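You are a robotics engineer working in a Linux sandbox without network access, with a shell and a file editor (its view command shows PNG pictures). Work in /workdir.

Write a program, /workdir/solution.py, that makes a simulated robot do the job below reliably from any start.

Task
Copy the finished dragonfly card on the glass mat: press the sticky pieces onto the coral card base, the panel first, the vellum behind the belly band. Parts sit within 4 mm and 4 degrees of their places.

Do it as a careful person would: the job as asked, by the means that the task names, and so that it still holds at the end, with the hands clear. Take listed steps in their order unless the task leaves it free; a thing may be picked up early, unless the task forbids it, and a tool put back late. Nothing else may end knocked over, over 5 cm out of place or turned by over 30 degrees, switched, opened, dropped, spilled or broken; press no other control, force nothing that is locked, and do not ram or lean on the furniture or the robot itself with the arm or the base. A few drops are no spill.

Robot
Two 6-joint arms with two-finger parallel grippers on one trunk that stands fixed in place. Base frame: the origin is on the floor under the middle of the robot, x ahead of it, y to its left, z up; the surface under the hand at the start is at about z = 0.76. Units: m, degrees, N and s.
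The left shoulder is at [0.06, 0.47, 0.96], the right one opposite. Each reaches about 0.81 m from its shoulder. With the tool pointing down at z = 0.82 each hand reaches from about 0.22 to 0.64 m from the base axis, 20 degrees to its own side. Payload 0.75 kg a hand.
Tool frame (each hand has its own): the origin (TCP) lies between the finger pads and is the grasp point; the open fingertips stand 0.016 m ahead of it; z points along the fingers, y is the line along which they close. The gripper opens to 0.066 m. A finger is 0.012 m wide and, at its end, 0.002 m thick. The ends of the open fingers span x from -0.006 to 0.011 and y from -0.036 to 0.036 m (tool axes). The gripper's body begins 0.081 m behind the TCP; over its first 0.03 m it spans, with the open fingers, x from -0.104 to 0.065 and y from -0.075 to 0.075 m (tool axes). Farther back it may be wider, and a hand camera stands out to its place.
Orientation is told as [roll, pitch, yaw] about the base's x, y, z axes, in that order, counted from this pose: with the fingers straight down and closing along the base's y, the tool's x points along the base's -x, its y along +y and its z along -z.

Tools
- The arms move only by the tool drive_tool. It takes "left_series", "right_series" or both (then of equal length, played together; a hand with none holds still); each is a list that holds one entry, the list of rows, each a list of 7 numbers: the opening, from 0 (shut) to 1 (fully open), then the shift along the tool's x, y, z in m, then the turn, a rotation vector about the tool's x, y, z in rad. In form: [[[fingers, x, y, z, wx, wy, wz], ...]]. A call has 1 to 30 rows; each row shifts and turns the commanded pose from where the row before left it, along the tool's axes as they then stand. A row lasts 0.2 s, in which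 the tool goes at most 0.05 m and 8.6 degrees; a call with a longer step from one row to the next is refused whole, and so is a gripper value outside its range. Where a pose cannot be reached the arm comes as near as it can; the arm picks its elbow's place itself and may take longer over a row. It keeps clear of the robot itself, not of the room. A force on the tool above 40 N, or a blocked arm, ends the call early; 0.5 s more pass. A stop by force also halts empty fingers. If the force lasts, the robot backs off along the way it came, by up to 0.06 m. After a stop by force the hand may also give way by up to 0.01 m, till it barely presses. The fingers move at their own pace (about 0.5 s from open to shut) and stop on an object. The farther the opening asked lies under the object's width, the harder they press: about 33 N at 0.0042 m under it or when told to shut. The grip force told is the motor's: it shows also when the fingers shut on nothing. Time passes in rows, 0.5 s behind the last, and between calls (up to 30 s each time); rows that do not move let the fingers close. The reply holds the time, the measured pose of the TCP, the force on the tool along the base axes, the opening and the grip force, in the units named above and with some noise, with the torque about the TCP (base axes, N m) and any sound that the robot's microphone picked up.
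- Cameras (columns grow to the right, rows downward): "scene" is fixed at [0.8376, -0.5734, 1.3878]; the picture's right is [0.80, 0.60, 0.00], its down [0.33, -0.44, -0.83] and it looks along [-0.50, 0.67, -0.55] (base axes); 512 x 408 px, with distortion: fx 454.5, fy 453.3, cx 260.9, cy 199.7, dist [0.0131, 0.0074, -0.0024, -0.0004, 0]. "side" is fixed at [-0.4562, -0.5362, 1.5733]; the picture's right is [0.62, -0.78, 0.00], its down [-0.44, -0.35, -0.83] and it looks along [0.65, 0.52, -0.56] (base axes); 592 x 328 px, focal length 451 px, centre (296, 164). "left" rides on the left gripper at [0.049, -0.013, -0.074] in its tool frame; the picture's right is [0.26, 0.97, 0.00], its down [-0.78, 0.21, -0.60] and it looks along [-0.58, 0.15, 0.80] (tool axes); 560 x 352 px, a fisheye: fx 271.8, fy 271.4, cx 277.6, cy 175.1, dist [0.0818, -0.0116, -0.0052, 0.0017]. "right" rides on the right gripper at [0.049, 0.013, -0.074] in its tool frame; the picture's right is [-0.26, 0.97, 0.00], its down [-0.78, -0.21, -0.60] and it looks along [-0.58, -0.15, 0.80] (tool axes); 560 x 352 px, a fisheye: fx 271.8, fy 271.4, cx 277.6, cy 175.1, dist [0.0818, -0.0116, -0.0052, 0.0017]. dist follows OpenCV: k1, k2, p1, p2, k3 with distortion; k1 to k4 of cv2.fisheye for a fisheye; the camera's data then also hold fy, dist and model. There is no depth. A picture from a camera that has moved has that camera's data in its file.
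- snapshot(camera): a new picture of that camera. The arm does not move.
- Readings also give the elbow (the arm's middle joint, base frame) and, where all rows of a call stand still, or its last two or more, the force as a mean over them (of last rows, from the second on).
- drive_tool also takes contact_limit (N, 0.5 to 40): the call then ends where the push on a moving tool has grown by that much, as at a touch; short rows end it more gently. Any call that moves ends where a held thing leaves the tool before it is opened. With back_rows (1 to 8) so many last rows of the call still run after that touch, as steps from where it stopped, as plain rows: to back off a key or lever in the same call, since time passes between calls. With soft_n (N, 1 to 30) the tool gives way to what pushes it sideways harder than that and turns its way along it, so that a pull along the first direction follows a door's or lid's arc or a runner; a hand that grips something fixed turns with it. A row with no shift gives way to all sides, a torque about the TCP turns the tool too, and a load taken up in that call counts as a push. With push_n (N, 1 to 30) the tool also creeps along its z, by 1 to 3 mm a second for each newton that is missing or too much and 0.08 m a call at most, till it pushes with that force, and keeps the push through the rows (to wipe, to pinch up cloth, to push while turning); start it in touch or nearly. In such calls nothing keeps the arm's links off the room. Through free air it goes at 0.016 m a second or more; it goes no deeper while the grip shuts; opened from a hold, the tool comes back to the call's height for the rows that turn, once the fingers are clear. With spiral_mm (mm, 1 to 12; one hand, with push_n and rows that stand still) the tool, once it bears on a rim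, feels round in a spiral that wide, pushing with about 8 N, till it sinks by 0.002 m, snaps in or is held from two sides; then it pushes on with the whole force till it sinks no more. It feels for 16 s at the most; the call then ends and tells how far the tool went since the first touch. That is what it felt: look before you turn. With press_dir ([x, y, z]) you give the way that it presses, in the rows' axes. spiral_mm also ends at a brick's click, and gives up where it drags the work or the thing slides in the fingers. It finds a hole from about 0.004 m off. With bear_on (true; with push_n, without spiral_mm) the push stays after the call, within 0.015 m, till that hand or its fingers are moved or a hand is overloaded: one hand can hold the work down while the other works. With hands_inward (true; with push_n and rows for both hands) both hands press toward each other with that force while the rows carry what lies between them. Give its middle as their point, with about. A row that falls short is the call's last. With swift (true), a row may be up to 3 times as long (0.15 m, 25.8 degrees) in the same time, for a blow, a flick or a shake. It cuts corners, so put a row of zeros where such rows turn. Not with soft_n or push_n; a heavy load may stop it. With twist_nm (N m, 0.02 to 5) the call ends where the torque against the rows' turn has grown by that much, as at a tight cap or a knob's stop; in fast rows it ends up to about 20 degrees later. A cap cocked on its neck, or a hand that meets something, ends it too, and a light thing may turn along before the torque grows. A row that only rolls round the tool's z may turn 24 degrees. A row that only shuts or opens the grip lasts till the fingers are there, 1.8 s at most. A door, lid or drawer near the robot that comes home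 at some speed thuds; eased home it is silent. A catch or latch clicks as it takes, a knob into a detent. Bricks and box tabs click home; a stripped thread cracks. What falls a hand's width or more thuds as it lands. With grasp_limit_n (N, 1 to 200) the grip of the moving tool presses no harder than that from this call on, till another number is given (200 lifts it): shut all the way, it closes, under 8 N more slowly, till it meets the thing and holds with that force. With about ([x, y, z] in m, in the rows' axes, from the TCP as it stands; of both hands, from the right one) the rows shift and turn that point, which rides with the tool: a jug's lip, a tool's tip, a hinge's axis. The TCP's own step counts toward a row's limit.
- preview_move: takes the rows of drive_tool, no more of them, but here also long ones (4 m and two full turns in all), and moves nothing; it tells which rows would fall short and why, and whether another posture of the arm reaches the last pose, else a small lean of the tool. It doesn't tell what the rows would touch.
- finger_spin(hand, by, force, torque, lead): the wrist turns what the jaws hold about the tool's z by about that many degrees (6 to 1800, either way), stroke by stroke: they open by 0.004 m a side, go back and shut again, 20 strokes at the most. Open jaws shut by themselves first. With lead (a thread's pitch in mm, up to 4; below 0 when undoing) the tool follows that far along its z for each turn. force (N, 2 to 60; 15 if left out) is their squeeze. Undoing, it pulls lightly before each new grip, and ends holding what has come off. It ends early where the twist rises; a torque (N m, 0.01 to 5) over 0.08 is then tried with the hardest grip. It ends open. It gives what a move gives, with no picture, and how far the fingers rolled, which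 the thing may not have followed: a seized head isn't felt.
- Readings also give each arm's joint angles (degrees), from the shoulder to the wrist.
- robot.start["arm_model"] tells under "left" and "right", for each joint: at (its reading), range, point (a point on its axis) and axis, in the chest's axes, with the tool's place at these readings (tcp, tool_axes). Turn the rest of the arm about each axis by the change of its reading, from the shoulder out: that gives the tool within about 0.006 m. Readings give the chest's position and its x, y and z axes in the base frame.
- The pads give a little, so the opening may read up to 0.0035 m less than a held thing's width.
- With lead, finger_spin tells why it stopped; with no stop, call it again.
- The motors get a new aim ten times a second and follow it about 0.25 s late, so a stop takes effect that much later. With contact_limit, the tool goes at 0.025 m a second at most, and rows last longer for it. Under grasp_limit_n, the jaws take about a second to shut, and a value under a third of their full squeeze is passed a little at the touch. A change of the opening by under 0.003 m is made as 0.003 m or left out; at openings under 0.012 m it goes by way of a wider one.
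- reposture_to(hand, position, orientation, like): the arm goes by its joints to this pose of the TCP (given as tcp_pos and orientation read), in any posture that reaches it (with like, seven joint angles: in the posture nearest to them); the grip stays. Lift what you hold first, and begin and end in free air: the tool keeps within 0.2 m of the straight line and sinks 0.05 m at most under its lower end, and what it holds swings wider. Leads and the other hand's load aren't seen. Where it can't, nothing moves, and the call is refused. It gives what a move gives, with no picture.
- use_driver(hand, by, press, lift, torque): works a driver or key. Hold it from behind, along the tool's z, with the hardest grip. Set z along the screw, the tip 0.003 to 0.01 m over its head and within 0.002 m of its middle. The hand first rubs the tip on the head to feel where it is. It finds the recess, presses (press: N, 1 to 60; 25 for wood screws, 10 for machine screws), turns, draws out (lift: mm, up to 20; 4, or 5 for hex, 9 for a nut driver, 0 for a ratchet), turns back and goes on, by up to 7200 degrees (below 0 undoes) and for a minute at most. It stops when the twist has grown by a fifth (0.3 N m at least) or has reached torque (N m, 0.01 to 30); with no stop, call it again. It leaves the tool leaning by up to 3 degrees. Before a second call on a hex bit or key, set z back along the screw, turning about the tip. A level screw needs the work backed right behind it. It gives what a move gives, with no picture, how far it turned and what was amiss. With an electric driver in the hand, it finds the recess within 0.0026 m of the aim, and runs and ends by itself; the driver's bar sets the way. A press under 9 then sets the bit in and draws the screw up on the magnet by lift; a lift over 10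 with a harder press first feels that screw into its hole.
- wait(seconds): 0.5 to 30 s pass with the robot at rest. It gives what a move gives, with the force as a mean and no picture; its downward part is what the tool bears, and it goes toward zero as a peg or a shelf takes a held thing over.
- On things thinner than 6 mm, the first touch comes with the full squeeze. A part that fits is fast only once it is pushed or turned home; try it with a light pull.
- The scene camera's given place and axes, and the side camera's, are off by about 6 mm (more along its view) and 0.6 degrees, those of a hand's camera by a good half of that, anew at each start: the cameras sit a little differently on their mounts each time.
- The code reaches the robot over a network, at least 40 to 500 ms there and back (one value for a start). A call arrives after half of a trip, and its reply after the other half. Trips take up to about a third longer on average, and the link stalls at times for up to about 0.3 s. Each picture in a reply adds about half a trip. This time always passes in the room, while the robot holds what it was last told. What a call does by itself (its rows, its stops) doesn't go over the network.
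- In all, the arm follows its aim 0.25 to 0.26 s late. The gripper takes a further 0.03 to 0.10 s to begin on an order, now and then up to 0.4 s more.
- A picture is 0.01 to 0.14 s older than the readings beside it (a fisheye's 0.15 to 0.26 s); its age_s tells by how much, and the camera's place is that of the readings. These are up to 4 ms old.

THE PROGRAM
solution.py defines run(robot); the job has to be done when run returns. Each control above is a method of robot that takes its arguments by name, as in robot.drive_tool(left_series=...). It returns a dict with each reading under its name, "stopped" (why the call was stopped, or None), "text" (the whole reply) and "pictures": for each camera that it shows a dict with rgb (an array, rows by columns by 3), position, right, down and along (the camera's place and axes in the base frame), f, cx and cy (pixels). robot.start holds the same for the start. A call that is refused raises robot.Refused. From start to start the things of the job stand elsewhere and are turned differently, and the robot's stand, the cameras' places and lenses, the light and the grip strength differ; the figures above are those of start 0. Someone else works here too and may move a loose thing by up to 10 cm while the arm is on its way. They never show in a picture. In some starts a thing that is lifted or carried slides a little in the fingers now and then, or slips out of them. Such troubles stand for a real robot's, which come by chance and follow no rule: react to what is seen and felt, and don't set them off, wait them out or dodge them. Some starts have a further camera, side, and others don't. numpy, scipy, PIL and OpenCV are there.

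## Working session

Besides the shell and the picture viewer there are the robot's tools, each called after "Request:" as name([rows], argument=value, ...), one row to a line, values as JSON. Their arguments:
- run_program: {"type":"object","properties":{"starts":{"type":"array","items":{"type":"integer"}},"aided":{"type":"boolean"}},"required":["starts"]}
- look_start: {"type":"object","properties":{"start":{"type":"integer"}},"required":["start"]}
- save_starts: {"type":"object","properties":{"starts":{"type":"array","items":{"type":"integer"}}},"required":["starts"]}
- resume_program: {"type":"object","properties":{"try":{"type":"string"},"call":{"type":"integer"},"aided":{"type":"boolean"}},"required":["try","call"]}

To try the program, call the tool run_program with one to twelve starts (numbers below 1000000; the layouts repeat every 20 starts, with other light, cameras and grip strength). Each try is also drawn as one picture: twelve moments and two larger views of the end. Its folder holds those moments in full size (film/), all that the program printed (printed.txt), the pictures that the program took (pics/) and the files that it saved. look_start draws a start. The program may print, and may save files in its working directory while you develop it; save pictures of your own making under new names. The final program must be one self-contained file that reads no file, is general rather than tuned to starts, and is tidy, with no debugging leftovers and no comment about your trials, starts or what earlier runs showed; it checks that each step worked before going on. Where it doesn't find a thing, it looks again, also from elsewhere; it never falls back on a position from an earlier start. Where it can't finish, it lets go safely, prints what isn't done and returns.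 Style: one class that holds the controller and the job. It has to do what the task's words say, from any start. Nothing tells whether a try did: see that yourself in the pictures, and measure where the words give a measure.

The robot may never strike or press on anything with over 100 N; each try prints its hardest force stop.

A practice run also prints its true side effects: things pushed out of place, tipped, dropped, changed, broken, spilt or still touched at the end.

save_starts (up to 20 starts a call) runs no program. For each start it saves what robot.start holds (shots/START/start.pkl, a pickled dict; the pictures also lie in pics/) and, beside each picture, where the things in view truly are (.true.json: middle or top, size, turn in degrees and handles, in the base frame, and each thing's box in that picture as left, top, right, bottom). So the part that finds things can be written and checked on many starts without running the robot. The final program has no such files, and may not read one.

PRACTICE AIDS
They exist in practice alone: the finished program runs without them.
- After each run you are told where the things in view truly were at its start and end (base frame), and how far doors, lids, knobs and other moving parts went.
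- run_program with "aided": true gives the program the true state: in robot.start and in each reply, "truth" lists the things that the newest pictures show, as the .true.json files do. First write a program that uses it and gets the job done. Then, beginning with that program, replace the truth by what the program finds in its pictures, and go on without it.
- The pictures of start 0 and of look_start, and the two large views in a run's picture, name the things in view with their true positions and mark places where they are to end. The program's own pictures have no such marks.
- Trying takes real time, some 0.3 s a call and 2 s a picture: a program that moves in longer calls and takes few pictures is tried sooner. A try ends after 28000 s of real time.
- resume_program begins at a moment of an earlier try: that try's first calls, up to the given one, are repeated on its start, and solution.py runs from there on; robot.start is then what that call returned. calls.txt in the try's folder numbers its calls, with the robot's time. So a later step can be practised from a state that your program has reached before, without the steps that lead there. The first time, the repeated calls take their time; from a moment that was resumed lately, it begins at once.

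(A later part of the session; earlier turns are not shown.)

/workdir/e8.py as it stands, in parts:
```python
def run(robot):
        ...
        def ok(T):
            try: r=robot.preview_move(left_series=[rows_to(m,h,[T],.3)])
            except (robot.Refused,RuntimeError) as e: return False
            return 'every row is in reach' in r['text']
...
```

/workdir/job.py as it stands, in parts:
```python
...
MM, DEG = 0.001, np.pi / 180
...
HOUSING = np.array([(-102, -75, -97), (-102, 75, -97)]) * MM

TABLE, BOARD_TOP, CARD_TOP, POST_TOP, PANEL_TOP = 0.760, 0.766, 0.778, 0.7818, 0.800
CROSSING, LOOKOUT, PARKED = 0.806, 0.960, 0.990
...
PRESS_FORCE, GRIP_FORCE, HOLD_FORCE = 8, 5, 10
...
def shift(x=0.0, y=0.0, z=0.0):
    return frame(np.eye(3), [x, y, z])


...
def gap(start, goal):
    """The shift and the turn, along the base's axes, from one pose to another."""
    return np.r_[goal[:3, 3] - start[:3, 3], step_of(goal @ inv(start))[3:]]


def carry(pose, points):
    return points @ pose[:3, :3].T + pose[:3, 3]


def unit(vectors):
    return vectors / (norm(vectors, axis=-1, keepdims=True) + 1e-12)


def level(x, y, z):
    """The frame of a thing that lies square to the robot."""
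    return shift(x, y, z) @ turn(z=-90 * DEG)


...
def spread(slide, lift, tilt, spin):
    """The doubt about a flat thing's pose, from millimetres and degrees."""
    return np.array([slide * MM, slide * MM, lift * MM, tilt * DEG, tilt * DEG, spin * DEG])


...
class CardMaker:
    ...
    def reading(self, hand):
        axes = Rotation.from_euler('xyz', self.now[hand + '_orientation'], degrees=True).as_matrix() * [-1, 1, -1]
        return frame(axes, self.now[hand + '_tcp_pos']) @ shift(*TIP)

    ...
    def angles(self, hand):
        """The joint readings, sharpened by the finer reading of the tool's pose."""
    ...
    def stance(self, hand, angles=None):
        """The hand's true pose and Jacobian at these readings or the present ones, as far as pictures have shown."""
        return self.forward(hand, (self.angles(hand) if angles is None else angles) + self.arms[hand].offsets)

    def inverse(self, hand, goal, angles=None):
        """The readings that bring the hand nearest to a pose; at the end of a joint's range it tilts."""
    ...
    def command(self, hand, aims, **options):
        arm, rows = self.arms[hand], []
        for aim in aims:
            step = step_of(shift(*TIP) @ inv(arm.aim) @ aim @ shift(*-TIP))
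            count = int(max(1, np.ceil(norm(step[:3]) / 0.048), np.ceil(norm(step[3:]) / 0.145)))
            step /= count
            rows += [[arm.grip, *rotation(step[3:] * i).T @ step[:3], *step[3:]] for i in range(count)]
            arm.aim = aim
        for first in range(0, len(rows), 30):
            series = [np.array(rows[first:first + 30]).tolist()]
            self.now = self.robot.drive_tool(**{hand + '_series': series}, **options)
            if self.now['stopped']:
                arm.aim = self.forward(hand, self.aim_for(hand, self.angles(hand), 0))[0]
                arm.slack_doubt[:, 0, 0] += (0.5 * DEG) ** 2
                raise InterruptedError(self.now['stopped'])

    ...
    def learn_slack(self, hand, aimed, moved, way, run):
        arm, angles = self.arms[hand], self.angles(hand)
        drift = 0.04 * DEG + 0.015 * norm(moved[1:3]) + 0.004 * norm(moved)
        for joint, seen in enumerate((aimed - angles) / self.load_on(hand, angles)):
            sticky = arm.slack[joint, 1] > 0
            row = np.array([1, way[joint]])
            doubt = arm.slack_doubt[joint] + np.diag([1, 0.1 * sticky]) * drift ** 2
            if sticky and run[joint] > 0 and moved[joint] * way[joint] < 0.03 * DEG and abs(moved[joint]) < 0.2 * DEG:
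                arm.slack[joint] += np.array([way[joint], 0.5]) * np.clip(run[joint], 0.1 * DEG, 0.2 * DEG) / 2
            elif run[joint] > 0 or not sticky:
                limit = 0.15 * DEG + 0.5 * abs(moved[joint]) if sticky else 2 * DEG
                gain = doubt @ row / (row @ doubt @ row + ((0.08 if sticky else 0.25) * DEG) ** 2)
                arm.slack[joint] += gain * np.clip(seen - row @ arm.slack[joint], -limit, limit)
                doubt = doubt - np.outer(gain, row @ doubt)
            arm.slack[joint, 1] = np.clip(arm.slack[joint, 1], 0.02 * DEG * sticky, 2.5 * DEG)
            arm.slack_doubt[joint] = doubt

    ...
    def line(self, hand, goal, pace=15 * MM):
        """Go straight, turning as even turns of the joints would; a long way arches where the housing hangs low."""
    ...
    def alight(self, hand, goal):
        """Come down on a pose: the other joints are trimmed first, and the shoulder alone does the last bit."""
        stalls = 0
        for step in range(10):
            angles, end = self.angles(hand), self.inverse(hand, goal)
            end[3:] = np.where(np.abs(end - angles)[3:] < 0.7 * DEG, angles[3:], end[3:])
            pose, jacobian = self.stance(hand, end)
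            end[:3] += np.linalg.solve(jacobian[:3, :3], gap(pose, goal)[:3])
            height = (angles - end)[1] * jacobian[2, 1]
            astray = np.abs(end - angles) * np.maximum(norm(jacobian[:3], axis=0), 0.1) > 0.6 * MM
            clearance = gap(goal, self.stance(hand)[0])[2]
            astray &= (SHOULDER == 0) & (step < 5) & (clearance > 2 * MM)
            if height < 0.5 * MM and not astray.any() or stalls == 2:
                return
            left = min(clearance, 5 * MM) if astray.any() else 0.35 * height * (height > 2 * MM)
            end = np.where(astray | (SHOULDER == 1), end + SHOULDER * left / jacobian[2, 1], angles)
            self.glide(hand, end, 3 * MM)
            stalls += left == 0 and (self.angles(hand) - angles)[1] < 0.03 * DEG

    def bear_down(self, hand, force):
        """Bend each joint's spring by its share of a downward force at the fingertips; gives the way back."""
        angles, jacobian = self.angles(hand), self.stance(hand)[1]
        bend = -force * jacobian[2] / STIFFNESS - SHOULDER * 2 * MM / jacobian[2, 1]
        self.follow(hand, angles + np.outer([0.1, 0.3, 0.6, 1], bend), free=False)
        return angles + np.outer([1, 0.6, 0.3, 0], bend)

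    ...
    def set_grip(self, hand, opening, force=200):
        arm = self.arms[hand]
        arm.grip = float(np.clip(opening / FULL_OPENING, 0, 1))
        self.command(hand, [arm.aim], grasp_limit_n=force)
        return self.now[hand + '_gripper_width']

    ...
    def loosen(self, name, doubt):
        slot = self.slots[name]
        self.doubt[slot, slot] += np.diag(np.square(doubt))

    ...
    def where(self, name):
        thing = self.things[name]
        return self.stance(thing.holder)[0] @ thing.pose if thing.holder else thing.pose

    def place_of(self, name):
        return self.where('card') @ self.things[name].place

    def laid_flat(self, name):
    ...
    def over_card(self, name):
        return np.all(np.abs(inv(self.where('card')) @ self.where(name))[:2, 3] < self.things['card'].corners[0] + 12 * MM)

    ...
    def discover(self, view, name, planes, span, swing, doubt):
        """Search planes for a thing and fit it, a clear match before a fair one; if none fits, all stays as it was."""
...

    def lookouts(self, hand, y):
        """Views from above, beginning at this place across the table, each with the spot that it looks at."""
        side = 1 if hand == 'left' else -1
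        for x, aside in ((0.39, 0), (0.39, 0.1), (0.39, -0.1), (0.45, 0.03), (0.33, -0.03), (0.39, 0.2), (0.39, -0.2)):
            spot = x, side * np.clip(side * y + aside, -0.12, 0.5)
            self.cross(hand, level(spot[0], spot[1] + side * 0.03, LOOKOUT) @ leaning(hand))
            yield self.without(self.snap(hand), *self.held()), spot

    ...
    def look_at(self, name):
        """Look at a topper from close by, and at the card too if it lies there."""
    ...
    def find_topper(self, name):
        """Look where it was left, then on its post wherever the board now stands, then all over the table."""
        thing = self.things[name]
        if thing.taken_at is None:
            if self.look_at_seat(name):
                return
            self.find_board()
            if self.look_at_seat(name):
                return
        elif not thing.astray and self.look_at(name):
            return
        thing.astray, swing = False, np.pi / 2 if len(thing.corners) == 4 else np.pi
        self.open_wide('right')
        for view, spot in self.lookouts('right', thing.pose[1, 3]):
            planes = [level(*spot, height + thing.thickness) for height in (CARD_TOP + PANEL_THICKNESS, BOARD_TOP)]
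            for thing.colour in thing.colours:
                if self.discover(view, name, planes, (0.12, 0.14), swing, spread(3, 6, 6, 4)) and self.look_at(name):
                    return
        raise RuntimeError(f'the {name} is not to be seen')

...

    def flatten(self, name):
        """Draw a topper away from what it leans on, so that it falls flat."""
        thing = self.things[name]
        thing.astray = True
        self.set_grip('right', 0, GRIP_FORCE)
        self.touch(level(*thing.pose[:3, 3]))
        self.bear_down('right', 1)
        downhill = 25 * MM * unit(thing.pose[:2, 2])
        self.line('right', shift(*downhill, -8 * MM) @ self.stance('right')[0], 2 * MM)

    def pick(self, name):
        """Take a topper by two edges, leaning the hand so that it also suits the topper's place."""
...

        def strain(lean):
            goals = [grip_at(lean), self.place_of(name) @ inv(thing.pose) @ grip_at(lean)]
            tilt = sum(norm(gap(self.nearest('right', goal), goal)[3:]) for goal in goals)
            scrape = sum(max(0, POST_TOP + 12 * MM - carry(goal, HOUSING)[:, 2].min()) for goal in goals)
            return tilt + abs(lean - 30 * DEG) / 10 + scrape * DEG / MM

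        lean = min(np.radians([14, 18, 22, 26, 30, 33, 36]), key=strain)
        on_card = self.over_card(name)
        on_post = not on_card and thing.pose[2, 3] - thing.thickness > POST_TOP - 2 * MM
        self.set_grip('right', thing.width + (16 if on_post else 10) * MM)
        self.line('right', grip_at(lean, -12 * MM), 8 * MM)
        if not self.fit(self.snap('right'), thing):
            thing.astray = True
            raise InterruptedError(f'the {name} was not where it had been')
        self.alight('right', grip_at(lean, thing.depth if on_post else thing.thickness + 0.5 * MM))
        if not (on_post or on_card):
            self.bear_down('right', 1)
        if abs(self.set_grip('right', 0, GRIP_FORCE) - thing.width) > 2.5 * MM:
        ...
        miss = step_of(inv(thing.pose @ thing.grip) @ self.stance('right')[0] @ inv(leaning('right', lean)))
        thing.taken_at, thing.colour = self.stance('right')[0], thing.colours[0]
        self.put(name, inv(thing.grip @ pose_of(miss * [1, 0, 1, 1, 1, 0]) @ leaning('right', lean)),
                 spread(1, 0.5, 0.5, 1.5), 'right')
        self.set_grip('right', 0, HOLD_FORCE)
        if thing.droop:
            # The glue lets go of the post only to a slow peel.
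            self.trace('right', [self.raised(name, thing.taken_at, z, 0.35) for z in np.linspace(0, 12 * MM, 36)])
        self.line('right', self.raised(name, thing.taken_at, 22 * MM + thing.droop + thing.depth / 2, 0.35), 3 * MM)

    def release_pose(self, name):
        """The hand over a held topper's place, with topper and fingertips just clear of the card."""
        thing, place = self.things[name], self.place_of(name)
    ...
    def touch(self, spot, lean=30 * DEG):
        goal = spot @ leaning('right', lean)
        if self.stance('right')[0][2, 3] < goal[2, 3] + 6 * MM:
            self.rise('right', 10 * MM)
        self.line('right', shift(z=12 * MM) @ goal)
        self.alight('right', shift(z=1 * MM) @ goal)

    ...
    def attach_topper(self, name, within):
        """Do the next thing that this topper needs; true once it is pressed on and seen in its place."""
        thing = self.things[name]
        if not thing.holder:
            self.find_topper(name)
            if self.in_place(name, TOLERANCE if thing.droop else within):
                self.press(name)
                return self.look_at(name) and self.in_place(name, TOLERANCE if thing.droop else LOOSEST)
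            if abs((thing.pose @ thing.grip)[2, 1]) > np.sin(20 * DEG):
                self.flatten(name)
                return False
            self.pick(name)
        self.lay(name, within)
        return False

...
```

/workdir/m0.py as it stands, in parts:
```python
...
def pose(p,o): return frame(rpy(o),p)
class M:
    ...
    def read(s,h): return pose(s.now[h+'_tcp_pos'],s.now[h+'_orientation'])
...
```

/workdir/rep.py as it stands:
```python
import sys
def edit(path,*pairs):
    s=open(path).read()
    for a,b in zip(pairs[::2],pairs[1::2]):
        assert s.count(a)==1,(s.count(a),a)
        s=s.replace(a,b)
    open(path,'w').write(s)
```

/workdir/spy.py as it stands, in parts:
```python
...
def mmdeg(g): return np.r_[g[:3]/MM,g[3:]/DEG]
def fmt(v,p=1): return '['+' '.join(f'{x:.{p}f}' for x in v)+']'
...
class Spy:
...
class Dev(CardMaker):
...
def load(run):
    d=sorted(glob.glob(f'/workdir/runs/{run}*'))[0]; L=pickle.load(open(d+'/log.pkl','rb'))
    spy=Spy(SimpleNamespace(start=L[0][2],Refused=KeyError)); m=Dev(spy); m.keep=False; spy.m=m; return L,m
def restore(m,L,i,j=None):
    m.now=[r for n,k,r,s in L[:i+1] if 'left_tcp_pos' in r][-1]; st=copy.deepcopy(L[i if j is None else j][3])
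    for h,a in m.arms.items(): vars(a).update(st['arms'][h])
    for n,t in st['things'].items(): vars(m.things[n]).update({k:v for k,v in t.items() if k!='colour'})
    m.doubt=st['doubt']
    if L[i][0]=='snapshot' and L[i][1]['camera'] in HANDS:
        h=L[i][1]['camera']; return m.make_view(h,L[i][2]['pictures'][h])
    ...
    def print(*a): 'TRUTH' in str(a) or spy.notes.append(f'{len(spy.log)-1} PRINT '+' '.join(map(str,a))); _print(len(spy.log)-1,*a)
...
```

```bash
cd /workdir && cat > t70.py <<'E'
exec(open('job.py').read()); exec(open('spy.py').read())
L,m=load(sys.argv[1]); a,b=int(sys.argv[2]),int(sys.argv[3]); h='right'
for i,(n,kw,r,st) in enumerate(L):
    if i<a or i>b or 'right_tcp_pos' not in r or not st: continue
    restore(m,L,i); T=m.stance(h)[0]
    print(i,n[:5],len(kw.get(h+'_series',[[]])[0]),fmt(T[:3,3]*1e3),'q',fmt(np.degrees(m.angles(h)),0),'miss',fmt(mmdeg(gap(m.arms[h].aim,m.reading(h))),0),'hous %.0f'%(carry(T,HOUSING)[:,2].min()*1e3),'F',fmt(r[h+'_ft_force'],0))
E
python t70.py 056_start39 270 325; python t70.py 056_start37 391 421
```

```text
270 drive 14 [394.5 -146.8 837.6] q [39 17 117 41 19 104] miss [-4 -8 -18 0 -2 1] hous 856 F [-7 -6 3]
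272 drive 1 [394.8 -146.5 838.0] q [39 17 117 41 19 104] miss [-4 -8 -17 0 -2 1] hous 857 F [-6 -4 2]
273 drive 16 [375.9 -134.0 796.6] q [41 23 123 91 14 71] miss [-2 -8 -20 0 -2 1] hous 808 F [-3 -2 3]
275 drive 30 [362.9 -142.2 779.9] q [40 24 124 92 15 69] miss [-7 -12 -22 0 -2 1] hous 794 F [0 1 4]
276 drive 16 [368.2 -138.7 782.9] q [40 24 123 88 15 73] miss [-1 -9 -19 0 -2 1] hous 797 F [-3 -5 4]
277 drive 30 [360.0 -142.5 777.9] q [41 24 125 90 15 72] miss [-8 -12 -23 0 -1 1] hous 793 F [8 4 3]
278 drive 7 [365.0 -139.2 781.6] q [41 24 123 86 15 75] miss [-2 -8 -20 0 -2 1] hous 797 F [-5 -5 3]
279 drive 30 [359.8 -144.4 777.4] q [40 24 124 87 15 74] miss [-6 -13 -23 0 -1 1] hous 793 F [1 7 2]
280 drive 2 [364.8 -142.0 780.8] q [40 24 123 85 15 76] miss [-1 -10 -20 0 -2 1] hous 797 F [-5 -3 3]
281 drive 29 [364.5 -137.9 781.9] q [41 24 123 85 15 75] miss [-0 -7 -19 1 -2 2] hous 797 F [0 -1 1]
282 drive 30 [362.1 -140.7 780.6] q [41 24 124 84 15 77] miss [-3 -10 -20 0 -2 2] hous 797 F [-5 -5 4]
283 drive 6 [365.8 -136.9 781.3] q [41 25 123 90 15 70] miss [-0 -9 -19 0 -2 1] hous 795 F [-3 -5 3]
284 drive 5 [368.3 -131.6 783.8] q [41 25 123 94 16 64] miss [-1 -9 -20 -0 -3 1] hous 796 F [-6 -5 3]
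285 drive 6 [363.0 -132.9 776.5] q [41 26 124 97 16 60] miss [6 -4 -14 1 -3 1] hous 789 F [1 1 2]
286 drive 1 [362.7 -133.3 775.7] q [41 26 124 98 16 59] miss [5 -4 -15 1 -3 1] hous 788 F [1 1 4]
287 drive 1 [361.9 -133.9 775.1] q [41 26 124 98 16 59] miss [4 -5 -16 1 -3 1] hous 788 F [1 -0 4]
288 drive 12 [369.0 -121.9 796.3] q [41 24 123 100 18 55] miss [-1 -9 -28 -0 -2 1] hous 802 F [8 5 -6]
289 drive 7 [369.6 -116.1 806.3] q [41 23 123 102 19 52] miss [-3 -10 -27 -0 -2 1] hous 808 F [3 3 -4]
290 drive 12 [376.0 -155.3 814.2] q [40 19 119 38 19 107] miss [0 -6 -22 0 -2 1] hous 844 F [5 5 -2]
291 drive 1 [375.5 -155.6 813.9] q [40 19 119 38 19 107] miss [-0 -6 -22 0 -2 1] hous 844 F [6 4 -2]
293 drive 1 [375.7 -155.8 813.9] q [40 19 120 38 19 107] miss [-1 -6 -23 0 -2 1] hous 844 F [5 4 -2]
294 drive 15 [359.9 -150.1 788.5] q [40 22 123 69 17 90] miss [0 -9 -21 -0 -2 1] hous 810 F [-5 -5 1]
296 drive 30 [353.0 -147.3 778.6] q [40 24 125 83 16 77] miss [-4 -15 -21 -0 -1 0] hous 796 F [1 -2 12]
297 drive 7 [357.5 -143.3 781.0] q [40 24 124 82 16 77] miss [0 -11 -19 0 -2 1] hous 798 F [-5 -5 4]
298 drive 16 [356.3 -141.0 778.0] q [41 24 124 83 15 76] miss [-0 -8 -20 0 -2 1] hous 796 F [-3 -2 1]
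299 drive 18 [358.4 -141.9 779.0] q [41 24 124 82 16 77] miss [-0 -8 -20 0 -2 1] hous 797 F [-4 -4 3]
300 drive 15 [355.4 -142.5 777.6] q [41 24 124 82 15 78] miss [-3 -8 -21 0 -2 1] hous 797 F [-5 -4 2]
301 drive 12 [358.8 -144.6 778.1] q [41 24 124 81 15 78] miss [-0 -9 -21 0 -2 2] hous 798 F [-4 -4 1]
302 drive 6 [360.9 -141.9 776.7] q [41 25 123 83 15 75] miss [1 -7 -21 0 -2 1] hous 795 F [2 0 0]
303 drive 6 [357.6 -144.7 774.3] q [40 25 124 85 15 74] miss [10 -1 -7 2 -3 0] hous 793 F [5 8 8]
304 drive 1 [351.7 -141.4 774.7] q [41 25 125 87 16 72] miss [4 2 -7 2 -3 1] hous 792 F [0 7 9]
305 drive 1 [352.6 -143.4 773.8] q [41 25 125 86 16 73] miss [5 0 -8 2 -3 1] hous 791 F [-0 7 7]
306 drive 12 [358.1 -136.4 795.8] q [41 22 125 87 17 71] miss [-2 -10 -26 -0 -2 2] hous 808 F [3 2 -2]
307 drive 8 [359.3 -131.6 805.8] q [41 21 125 88 17 70] miss [-2 -8 -26 -0 -2 2] hous 815 F [3 2 -4]
308 drive 10 [372.3 -162.6 811.2] q [39 19 120 36 21 108] miss [3 -6 -21 0 -2 1] hous 846 F [5 4 -0]
309 drive 1 [371.7 -162.9 810.8] q [39 19 120 36 21 108] miss [2 -7 -22 1 -2 1] hous 846 F [3 3 -2]
311 drive 1 [371.6 -163.2 810.9] q [39 19 120 36 21 108] miss [2 -7 -22 0 -2 1] hous 846 F [4 4 -1]
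312 drive 17 [359.0 -173.0 780.7] q [34 27 113 40 38 83] miss [7 -3 -15 1 -3 1] hous 819 F [6 5 3]
314 drive 30 [363.4 -197.7 772.8] q [33 26 114 33 36 89] miss [24 -29 -6 -4 -5 -2] hous 822 F [16 -2 24]
315 drive 30 [358.6 -187.3 772.1] q [32 27 116 43 36 77] miss [18 -20 -8 1 -5 0] hous 811 F [9 -14 30]
316 drive 6 [357.1 -179.0 772.5] q [33 27 115 44 36 77] miss [17 -11 -7 1 -4 0] hous 810 F [-5 -13 18]
317 drive 10 [358.9 -188.5 771.9] q [34 27 114 33 36 89] miss [11 14 4 4 -5 2] hous 823 F [-4 10 28]
318 drive 10 [363.7 -197.9 771.2] q [36 26 113 21 35 102] miss [10 16 7 4 -5 3] hous 838 F [-9 7 31]
319 drive 12 [369.7 -205.5 771.9] q [38 25 113 10 34 118] miss [8 19 11 4 -5 0] hous 849 F [-4 -2 7]
320 drive 1 [370.8 -205.1 772.3] q [38 25 113 10 34 117] miss [-10 20 -10 7 2 6] hous 848 F [-1 1 1]
321 drive 13 [379.3 -201.0 794.0] q [38 22 113 11 34 116] miss [-10 18 -14 7 3 6] hous 862 F [5 5 -4]
322 drive 8 [384.4 -203.8 803.7] q [37 21 113 11 34 115] miss [-10 16 -15 7 3 6] hous 869 F [4 2 -4]
323 drive 10 [338.8 -165.2 810.9] q [35 27 105 33 54 75] miss [-8 14 -3 7 2 6] hous 844 F [3 3 -0]
324 drive 1 [336.1 -167.3 808.9] q [35 27 106 33 54 75] miss [-11 12 -5 7 2 6] hous 841 F [-2 -0 -1]
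391 drive 13 [316.0 -282.5 841.7] q [31 -6 148 39 12 128] miss [41 1 106 10 -11 6] hous 872 F [-1 -2 3]
393 drive 1 [315.6 -283.7 841.1] q [31 -6 148 38 12 128] miss [40 -0 106 9 -11 6] hous 873 F [-4 -1 0]
394 drive 19 [326.2 -256.5 828.9] q [35 1 142 33 11 149] miss [36 2 109 9 -10 6] hous 859 F [-6 -4 0]
396 drive 30 [342.0 -251.0 840.5] q [34 1 141 40 11 142] miss [50 16 145 14 -15 4] hous 861 F [-8 -6 2]
397 drive 30 [340.7 -258.3 812.8] q [33 6 139 34 12 148] miss [48 9 117 11 -11 3] hous 847 F [-9 -4 2]
398 drive 20 [337.7 -259.0 804.2] q [34 8 139 30 12 150] miss [46 8 108 9 -11 5] hous 843 F [4 2 1]
399 drive 30 [345.9 -256.8 808.3] q [33 8 138 37 11 144] miss [61 18 122 13 -13 2] hous 842 F [-3 -2 3]
400 drive 30 [339.7 -265.9 795.1] q [32 9 138 32 12 148] miss [55 9 109 10 -11 4] hous 837 F [-5 -3 2]
401 drive 16 [332.5 -266.2 790.3] q [33 10 139 28 12 150] miss [47 9 104 9 -10 5] hous 836 F [7 2 -3]
402 drive 30 [340.5 -264.5 794.0] q [32 10 138 32 12 148] miss [59 14 111 11 -12 2] hous 836 F [-5 -3 1]
403 drive 30 [337.4 -269.8 788.9] q [32 10 138 30 13 148] miss [56 8 106 10 -11 4] hous 835 F [-5 -2 3]
404 drive 15 [331.3 -268.6 786.4] q [33 10 139 26 13 151] miss [49 9 103 9 -10 5] hous 835 F [4 3 -3]
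405 drive 30 [330.7 -266.8 786.6] q [33 10 139 30 12 151] miss [52 13 105 11 -11 2] hous 833 F [2 3 -2]
406 drive 30 [324.7 -271.4 783.9] q [33 10 139 24 14 153] miss [46 8 102 9 -10 5] hous 836 F [3 0 1]
407 drive 11 [323.5 -271.6 783.4] q [33 10 139 24 14 153] miss [45 8 101 9 -10 6] hous 836 F [2 2 -6]
408 drive 30 [332.5 -270.8 790.5] q [32 10 139 27 13 152] miss [54 10 109 11 -11 2] hous 838 F [-5 -2 3]
409 drive 30 [332.5 -272.5 787.4] q [32 10 138 25 14 151] miss [54 8 106 10 -11 4] hous 838 F [-4 -2 2]
410 drive 6 [326.1 -272.0 784.5] q [33 10 139 24 14 153] miss [48 9 103 9 -10 5] hous 837 F [7 3 -3]
411 drive 9 [325.4 -271.4 784.3] q [33 10 139 26 14 147] miss [47 8 104 9 -10 6] hous 837 F [5 1 -1]
412 drive 9 [324.4 -271.0 783.3] q [33 10 139 28 13 141] miss [48 9 104 9 -10 6] hous 836 F [3 1 -0]
413 drive 9 [322.4 -271.6 781.8] q [33 10 140 30 13 136] miss [47 10 103 9 -10 6] hous 835 F [3 3 -4]
414 drive 8 [320.2 -274.7 779.8] q [33 10 140 29 12 132] miss [48 8 102 9 -10 6] hous 836 F [3 2 -1]
415 drive 8 [317.0 -278.0 777.8] q [33 10 141 29 13 130] miss [47 8 100 9 -10 6] hous 836 F [1 2 -4]
416 drive 6 [310.8 -285.2 774.0] q [32 10 142 29 13 127] miss [51 11 99 10 -10 6] hous 835 F [5 4 -0]
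417 drive 1 [310.2 -286.2 773.8] q [32 10 142 28 13 128] miss [51 10 99 9 -10 5] hous 835 F [3 2 -2]
418 drive 1 [310.5 -286.2 773.8] q [32 10 142 29 13 127] miss [51 10 99 10 -10 5] hous 835 F [2 2 -2]
419 drive 16 [323.7 -276.6 807.3] q [31 4 142 33 14 121] miss [42 6 104 10 -10 6] hous 854 F [-1 -1 0]
420 drive 14 [348.4 -194.8 782.9] q [39 19 124 28 21 118] miss [29 -41 191 10 -17 -9] hous 836 F [9 8 1]
421 drive 1 [347.7 -195.6 782.6] q [39 19 124 28 21 118] miss [65 27 145 14 -10 4] hous 836 F [3 6 -0]
```

```bash
cd /workdir && cat > t71.py <<'E'
exec(open('job.py').read()); exec(open('spy.py').read())
import os,re,collections
pat=collections.Counter()
for d in sorted(glob.glob('runs/05[1356]*')):
    if not os.path.exists(d+'/log.pkl'): continue
    L=pickle.load(open(d+'/log.pkl','rb')); spy=Spy(SimpleNamespace(start=L[0][2],Refused=KeyError)); m=Dev(spy)
    out=[];prev={'left':0,'right':0}
    for i,(n,kw,r,st) in enumerate(L):
        if n!='drive_tool': continue
        h='left' if 'left_series' in kw else 'right'
        m.now=r; g=mmdeg(gap(st['arms'][h]['aim'],m.reading(h)))
        if len(kw[h+'_series'][0])==30: continue
        e=norm(g[:3])
        if e>32 and prev[h]<=32: out.append(f'{i}{h[0]}:{e:.0f}')
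        prev[h]=e
        t=r['text'].split('\n')[0]; pat[re.sub(r'[-\d.]+','#',t)[:150]]+=1
    print(d[5:],' '.join(out[:10]))
for k,v in pat.most_common(12): print(v,k)
E
python t71.py
```

```text
051_start11 82r:37 91r:41 100r:33 146r:35 157r:37 167r:40 238r:34 249r:39 303r:37 360r:35
051_start2 79r:32 89r:35 173r:34 255r:33 314r:33 451r:35
051_start3 92r:34 173r:33 250r:33 323r:217 500r:35
051_start5 53r:35 69r:41 80r:39 91r:40 145r:32 158r:35 166r:34 177r:35 188r:32 227r:38
051_start6 83r:38 93r:33 103r:32 147r:33 161r:42 169r:40 178r:34 189r:34 235r:32 243r:45
051_start9 80r:36 89r:43 104r:34 149r:33 160r:34 169r:38 179r:33 190r:32 233r:35 245r:33
053_start12 81r:33 91r:38 151r:33 163r:33 175r:35 251r:34 310r:34 356r:33 448r:40
053_start15 57r:38 75r:36 87r:41 101r:38 150r:32 164r:45 175r:40 184r:36 195r:38 242r:35
053_start16 76r:33 85r:33 149r:33 158r:34 169r:38 243r:34 306r:33 371r:33 466r:32
055_start21 55r:35 73r:32 84r:37 93r:37 142r:32 151r:34 157r:34 170r:38 182r:34
055_start22 79r:33 91r:36 184r:34
055_start23 80r:33 87r:32 169r:34 213r:103
055_start24 82r:38 91r:34 153r:32 166r:36 172r:33 240r:33 252r:36
055_start25 127r:35
055_start26 61r:34 76r:33 90r:36 104r:35 159r:38 170r:35 176r:32 191r:36 200r:33
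055_start27 56r:36 72r:32 79r:34 96r:33 147r:36 159r:42 172r:50 180r:33 188r:33 237r:37
055_start28 183r:33
055_start29 62r:37 77r:34 92r:48 100r:34 158r:38 168r:39 178r:40 190r:37 202r:35 265r:35
055_start30 
055_start31 76r:37 85r:34 97r:33 145r:35 156r:37 166r:35 238r:35 247r:38 306r:38 375r:37
055_start32 85r:33 176r:36 269r:32 373r:44 436r:39
056_start33 
056_start34 
056_start35 
056_start36 280r:35 304r:35 321r:36
056_start37 292r:36 304r:33
056_start39 189r:35 202r:34 217r:34 357r:32
056_start41 
056_start42 
056_start43 411r:36
056_start44 
056_start45 211r:34 220r:35 232r:34 238r:34
056_start46 387r:35
11113 time_s: #
```

```bash
cd /workdir && python t70.py 056_start37 290 391 | cut -c1-120 | awk 'NR%2==1' | head -50; python - <<'E'
import pickle
L=pickle.load(open('/workdir/runs/056_start37/log.pkl','rb'))
print(L[391][2]['text'][:1500]); print(L[0][2]['arm_model']['right']['range'])
E
```

```text
290 drive 30 [276.5 -283.5 794.2] q [29 3 156 112 17 54] miss [-22 -21 15 -1 -2 22] hous 812 F [-4 -3 2]
292 drive 13 [279.0 -288.3 793.0] q [28 3 156 111 17 57] miss [-20 -26 14 -2 -1 19] hous 812 F [6 3 -6]
294 drive 30 [279.1 -287.3 798.8] q [28 2 156 109 17 59] miss [-19 -32 19 -1 -2 19] hous 816 F [-3 -3 -0]
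296 drive 30 [291.5 -278.5 797.0] q [31 4 155 129 16 50] miss [-7 -23 17 1 -1 11] hous 809 F [-4 -4 2]
298 drive 30 [296.3 -276.2 796.4] q [33 4 154 135 14 48] miss [-2 -20 17 1 -1 8] hous 809 F [-3 -3 2]
300 drive 30 [280.5 -275.4 814.2] q [30 -1 155 102 16 70] miss [-19 -30 32 -0 -1 16] hous 826 F [-7 -4 2]
302 drive 30 [293.7 -268.3 802.5] q [33 3 154 130 16 51] miss [-6 -22 20 1 -1 9] hous 811 F [-5 -5 3]
304 drive 5 [299.3 -275.4 797.0] q [32 5 154 135 15 47] miss [-1 -29 15 0 -0 7] hous 807 F [7 5 -5]
306 drive 30 [288.7 -264.3 811.2] q [32 1 155 121 17 56] miss [-11 -22 28 1 -1 12] hous 817 F [-4 -4 3]
308 drive 27 [300.8 -270.3 800.1] q [33 5 154 136 16 45] miss [0 -27 17 0 -1 7] hous 809 F [5 3 -6]
310 drive 30 [289.1 -259.6 813.0] q [33 1 155 125 17 52] miss [-12 -20 28 1 -1 12] hous 816 F [-4 -5 2]
312 drive 23 [301.0 -267.6 801.9] q [33 4 154 139 16 43] miss [-0 -28 17 0 -1 6] hous 809 F [6 4 -3]
314 drive 25 [264.4 -277.9 804.1] q [29 0 156 96 19 67] miss [21 -21 34 3 -4 1] hous 820 F [7 6 -6]
316 drive 30 [258.4 -287.2 816.3] q [24 -3 156 79 25 70] miss [26 -16 47 6 -6 1] hous 832 F [-2 -1 2]
318 drive 30 [256.7 -294.8 813.9] q [21 -2 156 75 28 67] miss [24 -17 44 5 -6 2] hous 831 F [-5 -1 4]
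320 drive 7 [270.7 -293.6 845.9] q [17 -9 156 74 32 63] miss [24 -18 47 6 -6 2] hous 853 F [8 2 -3]
322 drive 1 [269.6 -294.5 845.2] q [17 -9 156 73 31 64] miss [23 -18 46 6 -6 2] hous 853 F [5 1 -5]
324 drive 11 [352.4 -242.4 869.6] q [22 2 134 59 34 62] miss [24 -15 66 6 -7 2] hous 874 F [-1 2 2]
327 drive 11 [373.1 -135.9 964.1] q [33 9 103 37 55 98] miss [9 -25 74 5 -6 2] hous 981 F [1 2 -1]
331 drive 11 [408.9 -282.0 973.6] q [11 2 109 38 65 81] miss [13 -26 66 6 -7 1] hous 988 F [5 2 2]
335 drive 16 [293.4 -306.3 805.2] q [26 -1 155 96 13 64] miss [30 -14 47 6 -6 2] hous 833 F [7 4 -4]
338 drive 29 [288.4 -279.9 792.1] q [36 4 154 138 9 49] miss [33 -14 54 5 -7 3] hous 814 F [7 5 -3]
341 drive 30 [287.1 -278.6 786.1] q [35 5 153 127 9 56] miss [27 -15 65 5 -6 6] hous 813 F [-6 -5 4]
343 drive 17 [288.1 -277.5 785.2] q [36 6 153 129 9 55] miss [28 -13 64 5 -6 5] hous 812 F [8 4 -6]
345 drive 30 [279.6 -272.2 797.0] q [36 2 153 100 10 80] miss [14 -13 75 4 -5 10] hous 824 F [-4 -2 3]
347 drive 30 [296.6 -270.5 788.4] q [36 6 151 133 10 52] miss [31 -11 67 5 -7 5] hous 811 F [-5 -5 3]
349 drive 30 [278.7 -269.3 799.5] q [36 2 152 92 10 85] miss [10 -13 77 4 -5 12] hous 827 F [-7 -4 3]
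351 drive 30 [295.9 -268.2 791.6] q [36 6 151 128 10 56] miss [27 -11 70 5 -6 5] hous 813 F [-6 -2 3]
353 drive 30 [279.8 -262.4 804.2] q [36 1 152 96 11 82] miss [10 -7 81 5 -5 12] hous 827 F [-4 -5 2]
355 drive 30 [298.3 -265.1 793.5] q [36 6 151 132 11 52] miss [28 -9 71 6 -6 5] hous 813 F [-4 -3 3]
357 drive 2 [296.6 -269.0 789.6] q [35 6 152 133 11 49] miss [26 -13 67 5 -6 5] hous 811 F [8 4 -6]
359 drive 30 [291.0 -261.1 801.2] q [35 3 151 109 11 71] miss [18 -7 78 6 -5 9] hous 821 F [-6 -3 3]
361 drive 30 [304.5 -265.2 793.2] q [35 6 151 134 11 48] miss [32 -11 70 5 -7 5] hous 812 F [-3 -1 1]
363 drive 18 [269.9 -271.1 788.8] q [35 4 152 90 12 84] miss [24 -18 64 4 -6 6] hous 820 F [2 4 -4]
365 drive 27 [228.2 -282.8 797.3] q [35 -1 153 48 22 109] miss [34 -13 73 7 -8 6] hous 842 F [2 3 -8]
367 drive 3 [212.9 -289.4 800.6] q [34 -3 153 41 27 108] miss [36 -14 72 7 -9 6] hous 849 F [5 2 -6]
369 drive 6 [203.4 -289.7 813.0] q [34 -6 152 37 32 104] miss [40 -10 79 9 -10 6] hous 859 F [3 3 -6]
371 drive 1 [200.8 -281.2 851.5] q [33 -15 152 37 40 98] miss [35 -15 82 9 -10 5] hous 888 F [8 5 -4]
373 drive 21 [201.6 -257.1 942.5] q [30 -31 148 43 51 88] miss [14 -29 91 9 -11 6] hous 951 F [-5 -6 -1]
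375 drive 1 [331.0 -236.3 846.0] q [23 7 132 54 39 68] miss [38 0 116 9 -11 5] hous 868 F [-3 -1 3]
379 drive 14 [337.4 -273.3 831.3] q [18 8 134 52 39 70] miss [32 0 102 9 -9 6] hous 856 F [-2 -1 -5]
383 drive 11 [413.2 -371.9 946.3] q [-6 9 109 40 77 66] miss [26 -8 98 10 -9 5] hous 948 F [4 0 -4]
387 drive 13 [457.1 -300.3 937.6] q [6 17 97 37 72 81] miss [26 1 127 9 -10 5] hous 948 F [-6 0 0]
391 drive 13 [316.0 -282.5 841.7] q [31 -6 148 39 12 128] miss [41 1 106 10 -11 6] hous 872 F [-1 -2 3]
time_s: 1051.0
left_tcp_pos: [0.3789, 0.3072, 0.998]
left_orientation: [1.1, 29.6, 90.4]
left_ft_force: [0.4, 0.0, -0.4]
left_wrist_torque: [0.01, 0.03, -0.01]
left_gripper_width: 0.066
left_grasp_force: 0.1
left_joint angles: [11.2, -3.2, 0.0, 110.9, 31.3, 70.0, 91.0]
left_elbow: [0.102, 0.4622, 1.2629]
right_tcp_pos: [0.3118, -0.2865, 0.8546]
right_orientation: [0.3, 29.7, -133.0]
right_ft_force: [-0.6, -1.5, 2.6]
right_wrist_torque: [0.04, 0.1, 0.04]
right_gripper_width: 0.066
right_grasp_force: 0.0
right_joint angles: [31.4, -5.6, 0.0, 147.6, 39.2, 11.7, 127.8]
right_elbow: [0.0859, -0.4541, 1.264]
right joints allow a turn about the tool's z of: [50.0, -300.0]
chest position: [0.0, -0.0001, 0.9599]
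chest axes: [[1.0, 0.0, 0.0], [0.0, 1.0, 0.0], [0.0, 0.0, 1.0]]
[[-175.0, 175.0], [-104.0, 70.0], [0.0, 0.0], [2.0, 178.0], [-175.0, 175.0], [-105.0, 126.0], [-175.0, 175.0]]
```

```bash
cd /workdir && cat > t72.py <<'E'
import pickle,glob,os,numpy as np
np.set_printoptions(precision=1,suppress=True,linewidth=200)
for d in sorted(glob.glob('runs/05[1356]*')):
    if not os.path.exists(d+'/log.pkl'): continue
    L=pickle.load(open(d+'/log.pkl','rb'))
    S=np.degrees([l[3]['arms']['right']['slack'][:,0] for l in L[1:]]); SL=np.degrees([l[3]['arms']['left']['slack'][:,0] for l in L[1:]])
    q=np.array([l[2]['right_joint angles'] for l in L if 'right_tcp_pos' in l[2]])
    print(d[5:],S.min(0),S.max(0),np.abs(SL).max(0)[3:],'q5min',q[:,5].min())
E
python t72.py
```

```text
051_start11 [-0.4 -1.8 -1.4 -2.  -0.2 -0.5] [ 0.1 -0.9 -0.2  0.4  0.8  1.8] [0.4 0.3 0.2] q5min 26.7
051_start2 [-0.3 -1.9 -0.6 -0.7 -0.6 -2.3] [ 0.2 -0.2  0.4  2.4  0.4  0.7] [0.6 0.3 0.4] q5min 17.8
051_start3 [-0.3 -2.3 -0.6 -0.7 -1.3 -3.4] [ 0.5 -0.8  1.   3.4  0.2  0.7] [0.3 0.4 0.4] q5min 22.0
051_start5 [-0.5 -2.2 -1.3 -0.5 -1.3 -2.3] [ 0.1 -0.8  1.7  2.   0.8  0.4] [0.4 0.3 0.5] q5min 14.5
051_start6 [-1.3 -2.6 -0.7 -2.8 -1.  -1.2] [ 0.1 -0.9  1.5  0.9  0.8  1.9] [0.2 0.4 0.3] q5min 15.8
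051_start9 [-0.3 -2.4 -1.2 -0.5 -0.8 -0.6] [ 0.3 -0.9  1.4  0.7  0.3  0.6] [0.4 0.3 0.4] q5min 17.2
053_start12 [-0.4 -2.  -1.1 -1.1 -0.2 -0.3] [ 0.1 -0.9 -0.3  0.3  0.7  1.1] [0.5 0.4 0.3] q5min 19.6
053_start15 [-0.9 -2.7 -0.7 -2.7 -1.2 -1.4] [ 0.2 -0.9  2.   1.2  0.7  2.2] [0.4 0.3 0.4] q5min 15.2
053_start16 [-0.4 -2.  -0.9 -1.8 -0.3 -0.9] [ 0.2 -0.9 -0.   0.6  0.9  1.7] [0.4 0.4 0.4] q5min 18.4
055_start21 [-0.2 -2.2 -0.6 -0.7 -0.5 -0.3] [ 0.1 -0.9  1.   0.4  0.5  0.7] [0.3 0.2 0.2] q5min 27.4
055_start22 [-0.  -1.7 -0.7 -0.3 -0.5 -0.5] [ 0.3 -0.9  0.1  0.7  0.2  0.4] [0.4 0.3 0.3] q5min 15.8
055_start23 [-0.4 -2.2 -1.9 -0.4 -0.4 -0.5] [ 0.1 -0.9  0.2  0.5  0.9  0.6] [0.5 0.3 0.3] q5min 25.1
055_start24 [-0.4 -2.2 -1.2 -0.2 -0.7 -0.6] [ 0.1 -0.8  1.6  0.6  0.6  0.3] [0.5 0.3 0.5] q5min 25.2
055_start25 [-0.  -1.6 -1.  -0.2 -0.6 -0. ] [ 0.1 -0.9  0.2  0.4  0.4  0.4] [0.4 0.2 0.4] q5min 32.6
055_start26 [-0.5 -2.3 -0.6 -0.3 -0.9 -1.2] [ 0.  -0.9  1.2  1.1  0.2  0.2] [0.4 0.3 0.3] q5min 19.5
055_start27 [-0.3 -2.2 -1.3 -0.3 -0.5 -0.6] [ 0.3 -0.9  0.8  0.6  0.5  0.5] [0.4 0.2 0.3] q5min 25.7
055_start28 [-0.4 -2.1 -0.8 -0.7 -0.2 -0.2] [ 0.2 -0.9  0.   0.3  0.6  0.9] [0.3 0.3 0.3] q5min 26.3
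055_start29 [-0.2 -2.5 -1.4 -1.3 -0.6 -0.8] [ 0.4 -0.6  0.5  1.1  0.6  1.7] [0.4 0.4 0.3] q5min 15.3
055_start30 [-0.6 -2.1 -0.8 -0.4 -0.5 -1.2] [ 0.2 -0.6  0.3  1.1  0.6  0.6] [0.7 0.4 0.4] q5min 16.2
055_start31 [-0.4 -2.  -1.3 -1.2 -0.2 -0.3] [ 0.  -0.7 -0.1  0.4  1.   1.1] [0.6 0.2 0.4] q5min 26.1
055_start32 [-0.3 -2.8 -1.2 -1.  -0.4 -0.5] [ 0.3 -0.9  0.3  0.8  0.5  1.3] [0.9 0.4 0.9] q5min 18.2
056_start33 [-0.7 -2.2 -0.9 -2.1 -0.6 -1. ] [ 0.2 -0.9  0.8  0.7  0.8  1.4] [0. 0. 0.] q5min 14.9
056_start34 [-0.2 -1.6 -1.1 -0.9 -0.6 -0.6] [ 0.3 -0.7 -0.2  1.   0.3  1.1] [0. 0. 0.] q5min 14.5
056_start35 [-0.5 -1.6 -3.3 -2.2 -0.4 -0.9] [ 0.2 -0.3  0.1  0.7  1.7  2. ] [0. 0. 0.] q5min 14.3
056_start36 [-0.2 -2.3 -0.9 -0.9 -0.9 -0.8] [ 0.4 -0.9  1.   0.8  0.5  1.3] [0. 0. 0.] q5min 14.6
056_start37 [ -0.1  -3.6  -4.3 -10.2 -13.2  -5.1] [10.3 30.2  6.  11.8  0.5 19. ] [0. 0. 0.] q5min 8.4
056_start39 [ -0.3  -8.3  -6.3 -32.7  -7.9  -0.5] [ 4.   0.6  0.7  0.8  6.1 35. ] [0. 0. 0.] q5min 10.1
056_start41 [-0.7 -1.9 -1.2 -0.7 -0.5 -0.9] [ 0.3 -0.8  0.3  0.8  0.4  0.5] [0. 0. 0.] q5min 20.2
056_start42 [-0.4 -2.  -1.2 -2.6 -0.3 -0.7] [ 0.2 -0.9 -0.1  0.6  1.   2.4] [0. 0. 0.] q5min 14.4
056_start43 [-0.4 -2.2 -1.6 -2.2 -0.3 -0.6] [ 0.3 -0.9  0.1  0.4  0.9  2.4] [0. 0. 0.] q5min 14.4
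056_start44 [-0.3 -1.6 -1.3 -0.6 -0.4 -0.8] [ 0.2 -0.5 -0.1  0.7  0.8  0.8] [0. 0. 0.] q5min 14.6
056_start45 [-0.3 -1.8 -1.4 -1.4 -0.4 -0.4] [ 0.2 -0.9 -0.1  0.6  0.7  1.4] [0. 0. 0.] q5min 14.7
056_start46 [-0.1 -2.  -2.9 -2.5 -0.4 -0.3] [ 0.3 -0.2 -0.   0.5  1.4  3. ] [0. 0. 0.] q5min 14.2
```

```bash
cd /workdir && for d in runs/056_*; do tail -n 3 $d/printed.txt | grep calls | tr '|' '\n' | grep -E " F( |$)|FAILED|BADHOLD" | sed "s|^|${d:10} |"; done
```

```text
tart36  butte z0.775 t38 @92 FAILED t to its place 
tart36  label z0.776 t15 @231 BADHOLD* 
tart36  label z0.777 t25 @256 FAILED t to its place 
tart36  large z0.769 t15 @353 BADHOLD**** 
tart37  small z0.778 t34 @108 F FAILED not to be seen 
tart37  None FAILED t to its place
tart39  small z0.762 t0 @113 BADHOLD* 
tart39  label z0.761 t0 @180 FAILED t to its place 
tart39  butte z0.771 t17 @264 FAILED t to its place 
tart39  None FAILED t to its place
tart41  butte z0.778 t78 @158 FAILED not to be seen 
tart41  None FAILED not to be seen
tart42  small z0.77 t0 @108 BADHOLD* 
tart42  label z0.774 t31 @153 F BADHOLD* 
tart42  butte z0.77 t0 @229 BADHOLD* 
tart42  butte z0.77 t12 @255 BADHOLD* 
tart42  None FAILED not to be seen
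tart43  small z0.78 t41 @180 FAILED not to be seen 
tart43  label z0.769 t0 @327 BADHOLD** 
tart43  label z0.769 t0 @375 FAILED t to its place
tart44  butte z0.784 t0 @154 FAILED not to be seen 
tart45  label z0.769 t0 @189 FAILED t to its place 
tart45   F F F F F F FAILED t to its place
tart46  small z0.782 t49 @252 FAILED not to be seen 
tart46  label z0.769 t17 @322 FAILED t to its place
```

```bash
cd /workdir && cp job.py job_v7.py && python - <<'E'
from rep import edit
edit('job.py',
"TABLE, BOARD_TOP, CARD_TOP, POST_TOP, PANEL_TOP = 0.760, 0.766, 0.778, 0.7818, 0.800",
"BOARD_TOP, CARD_TOP, POST_TOP, PANEL_TOP = 0.768, 0.778, 0.7818, 0.800",
"            arm.slack[joint, 1] = np.clip(arm.slack[joint, 1], 0.02 * DEG * sticky, 2.5 * DEG)\n",
"            arm.slack[joint] = np.clip(arm.slack[joint], np.radians([-4, 0.02 * sticky]), np.radians([4, 2.5]))\n",
"""            angles, end = self.angles(hand), self.inverse(hand, goal)
            end[3:] =""",
"""            angles, end = self.angles(hand), self.inverse(hand, goal)
            if norm(gap(self.stance(hand)[0], goal)[:2]) > 15 * MM or np.abs(end - angles).max() > 25 * DEG:
                raise InterruptedError(f'the {hand} hand did not come over its goal')
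            end[3:] =""",
"""                if self.discover(view, name, planes, (0.12, 0.14), swing, spread(3, 6, 6, 4)) and self.look_at(name):
                    return
""",
"""                if self.discover(view, name, planes, (0.12, 0.14), swing, spread(3, 6, 6, 4)):
                    self.loosen(name, spread(2, 4, 15, 2))
                    if self.look_at(name):
                        return
""",
'''    def flatten(self, name):
        """Draw a topper away from what it leans on, so that it falls flat."""
        thing = self.things[name]
        thing.astray = True
        self.set_grip('right', 0, GRIP_FORCE)
        self.touch(level(*thing.pose[:3, 3]))
        self.bear_down('right', 1)
        downhill = 25 * MM * unit(thing.pose[:2, 2])
        self.line('right', shift(*downhill, -8 * MM) @ self.stance('right')[0], 2 * MM)

''','',
"""            if abs((thing.pose @ thing.grip)[2, 1]) > np.sin(20 * DEG):
                self.flatten(name)
                return False
""","",
"""        thing = self.things[name]

        def grip_at""",
"""        thing = self.things[name]
        on_card = self.over_card(name)
        on_post = not on_card and thing.pose[2, 3] - thing.thickness > POST_TOP - 2 * MM
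        liked = 30 * DEG if on_post or on_card else 14 * DEG

        def grip_at""",
"abs(lean - 30 * DEG) / 10","abs(lean - liked) / 10",
"""        on_card = self.over_card(name)
        on_post = not on_card and thing.pose[2, 3] - thing.thickness > POST_TOP - 2 * MM
        self.set_grip('right', thing.width + (16""","""        self.set_grip('right', thing.width + (16""",
"""thing.droop + thing.depth / 2, 0.35), 3 * MM)
""","""thing.droop + thing.depth / 2, 0.35), 3 * MM)
        if self.lost(name):
            raise InterruptedError(f'the {name} did not come along')
""",
"""            thing = self.things[name]
            if self.now[thing.holder + '_gripper_width'] < max(thing.width - 3 * MM, 0.5 * MM):
""","""            thing = self.things[name]
            if self.lost(name):
""",
"""    def lookouts(self, hand, y):""",
"""    def lost(self, name):
        thing = self.things[name]
        return self.now[thing.holder + '_gripper_width'] < max(thing.width - 3 * MM, 0.5 * MM)

    def lookouts(self, hand, y):""",
)
E
grep -n "TABLE" job.py spy.py drop*.py; sed -i '/def flatten/d' drop2.py
cat > t73.py <<'E'
# how far from its goal (sideways) and how large a joint change does alight begin with, in nominal runs: first-call change
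import pickle,glob,os,numpy as np,re
worst=[]
for d in sorted(glob.glob('runs/05[135]*')):
    if not os.path.exists(d+'/log.pkl'): continue
    L=pickle.load(open(d+'/log.pkl','rb'))
    for l in open(d+'/notes.txt'):
        k=re.match(r'(\d+)   alight (\d+)',l)
        if k:
            b=int(k.group(1)); a=b-int(k.group(2))
            R=[x[2] for x in L[a-3:a+1] if 'right_tcp_pos' in x[2]][-1]; E=L[b][2]
            if 'right_tcp_pos' not in E: continue
            for h in('left','right'):
                dq=np.abs(np.subtract(R[h+'_joint angles'],E[h+'_joint angles'])).max(); dp=np.linalg.norm(np.subtract(R[h+'_tcp_pos'],E[h+'_tcp_pos'])[:2])*1e3
                worst.append((dq,dp,d[5:],a))
print(sorted(worst)[-6:]); print(sorted(worst,key=lambda w:w[1])[-6:],len(worst))
E
python t73.py
```

```text
[(np.float64(9.8), np.float64(1.1661903789690555), '055_start29', 525), (np.float64(11.199999999999996), np.float64(3.9962482405376534), '051_start3', 447), (np.float64(11.200000000000003), np.float64(1.4317821063276521), '055_start29', 498), (np.float64(11.399999999999991), np.float64(1.8601075237738225), '051_start9', 416), (np.float64(13.799999999999997), np.float64(3.956008088970534), '053_start16', 424), (np.float64(14.0), np.float64(2.3706539182259267), '051_start2', 412)]
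[(np.float64(1.3999999999999986), np.float64(5.81377674149948), '051_start3', 403), (np.float64(4.700000000000003), np.float64(5.907622195096787), '055_start30', 210), (np.float64(7.400000000000006), np.float64(6.046486583132402), '051_start5', 404), (np.float64(1.5), np.float64(6.135144660071169), '053_start15', 51), (np.float64(4.400000000000006), np.float64(6.888396039717795), '055_start27', 161), (np.float64(2.200000000000003), np.float64(8.275868534480235), '055_start29', 320)] 1032
```

```bash
cd /workdir && cat job.py spy.py > solution.py && python -c "import solution"
```

```text
(no output)
```

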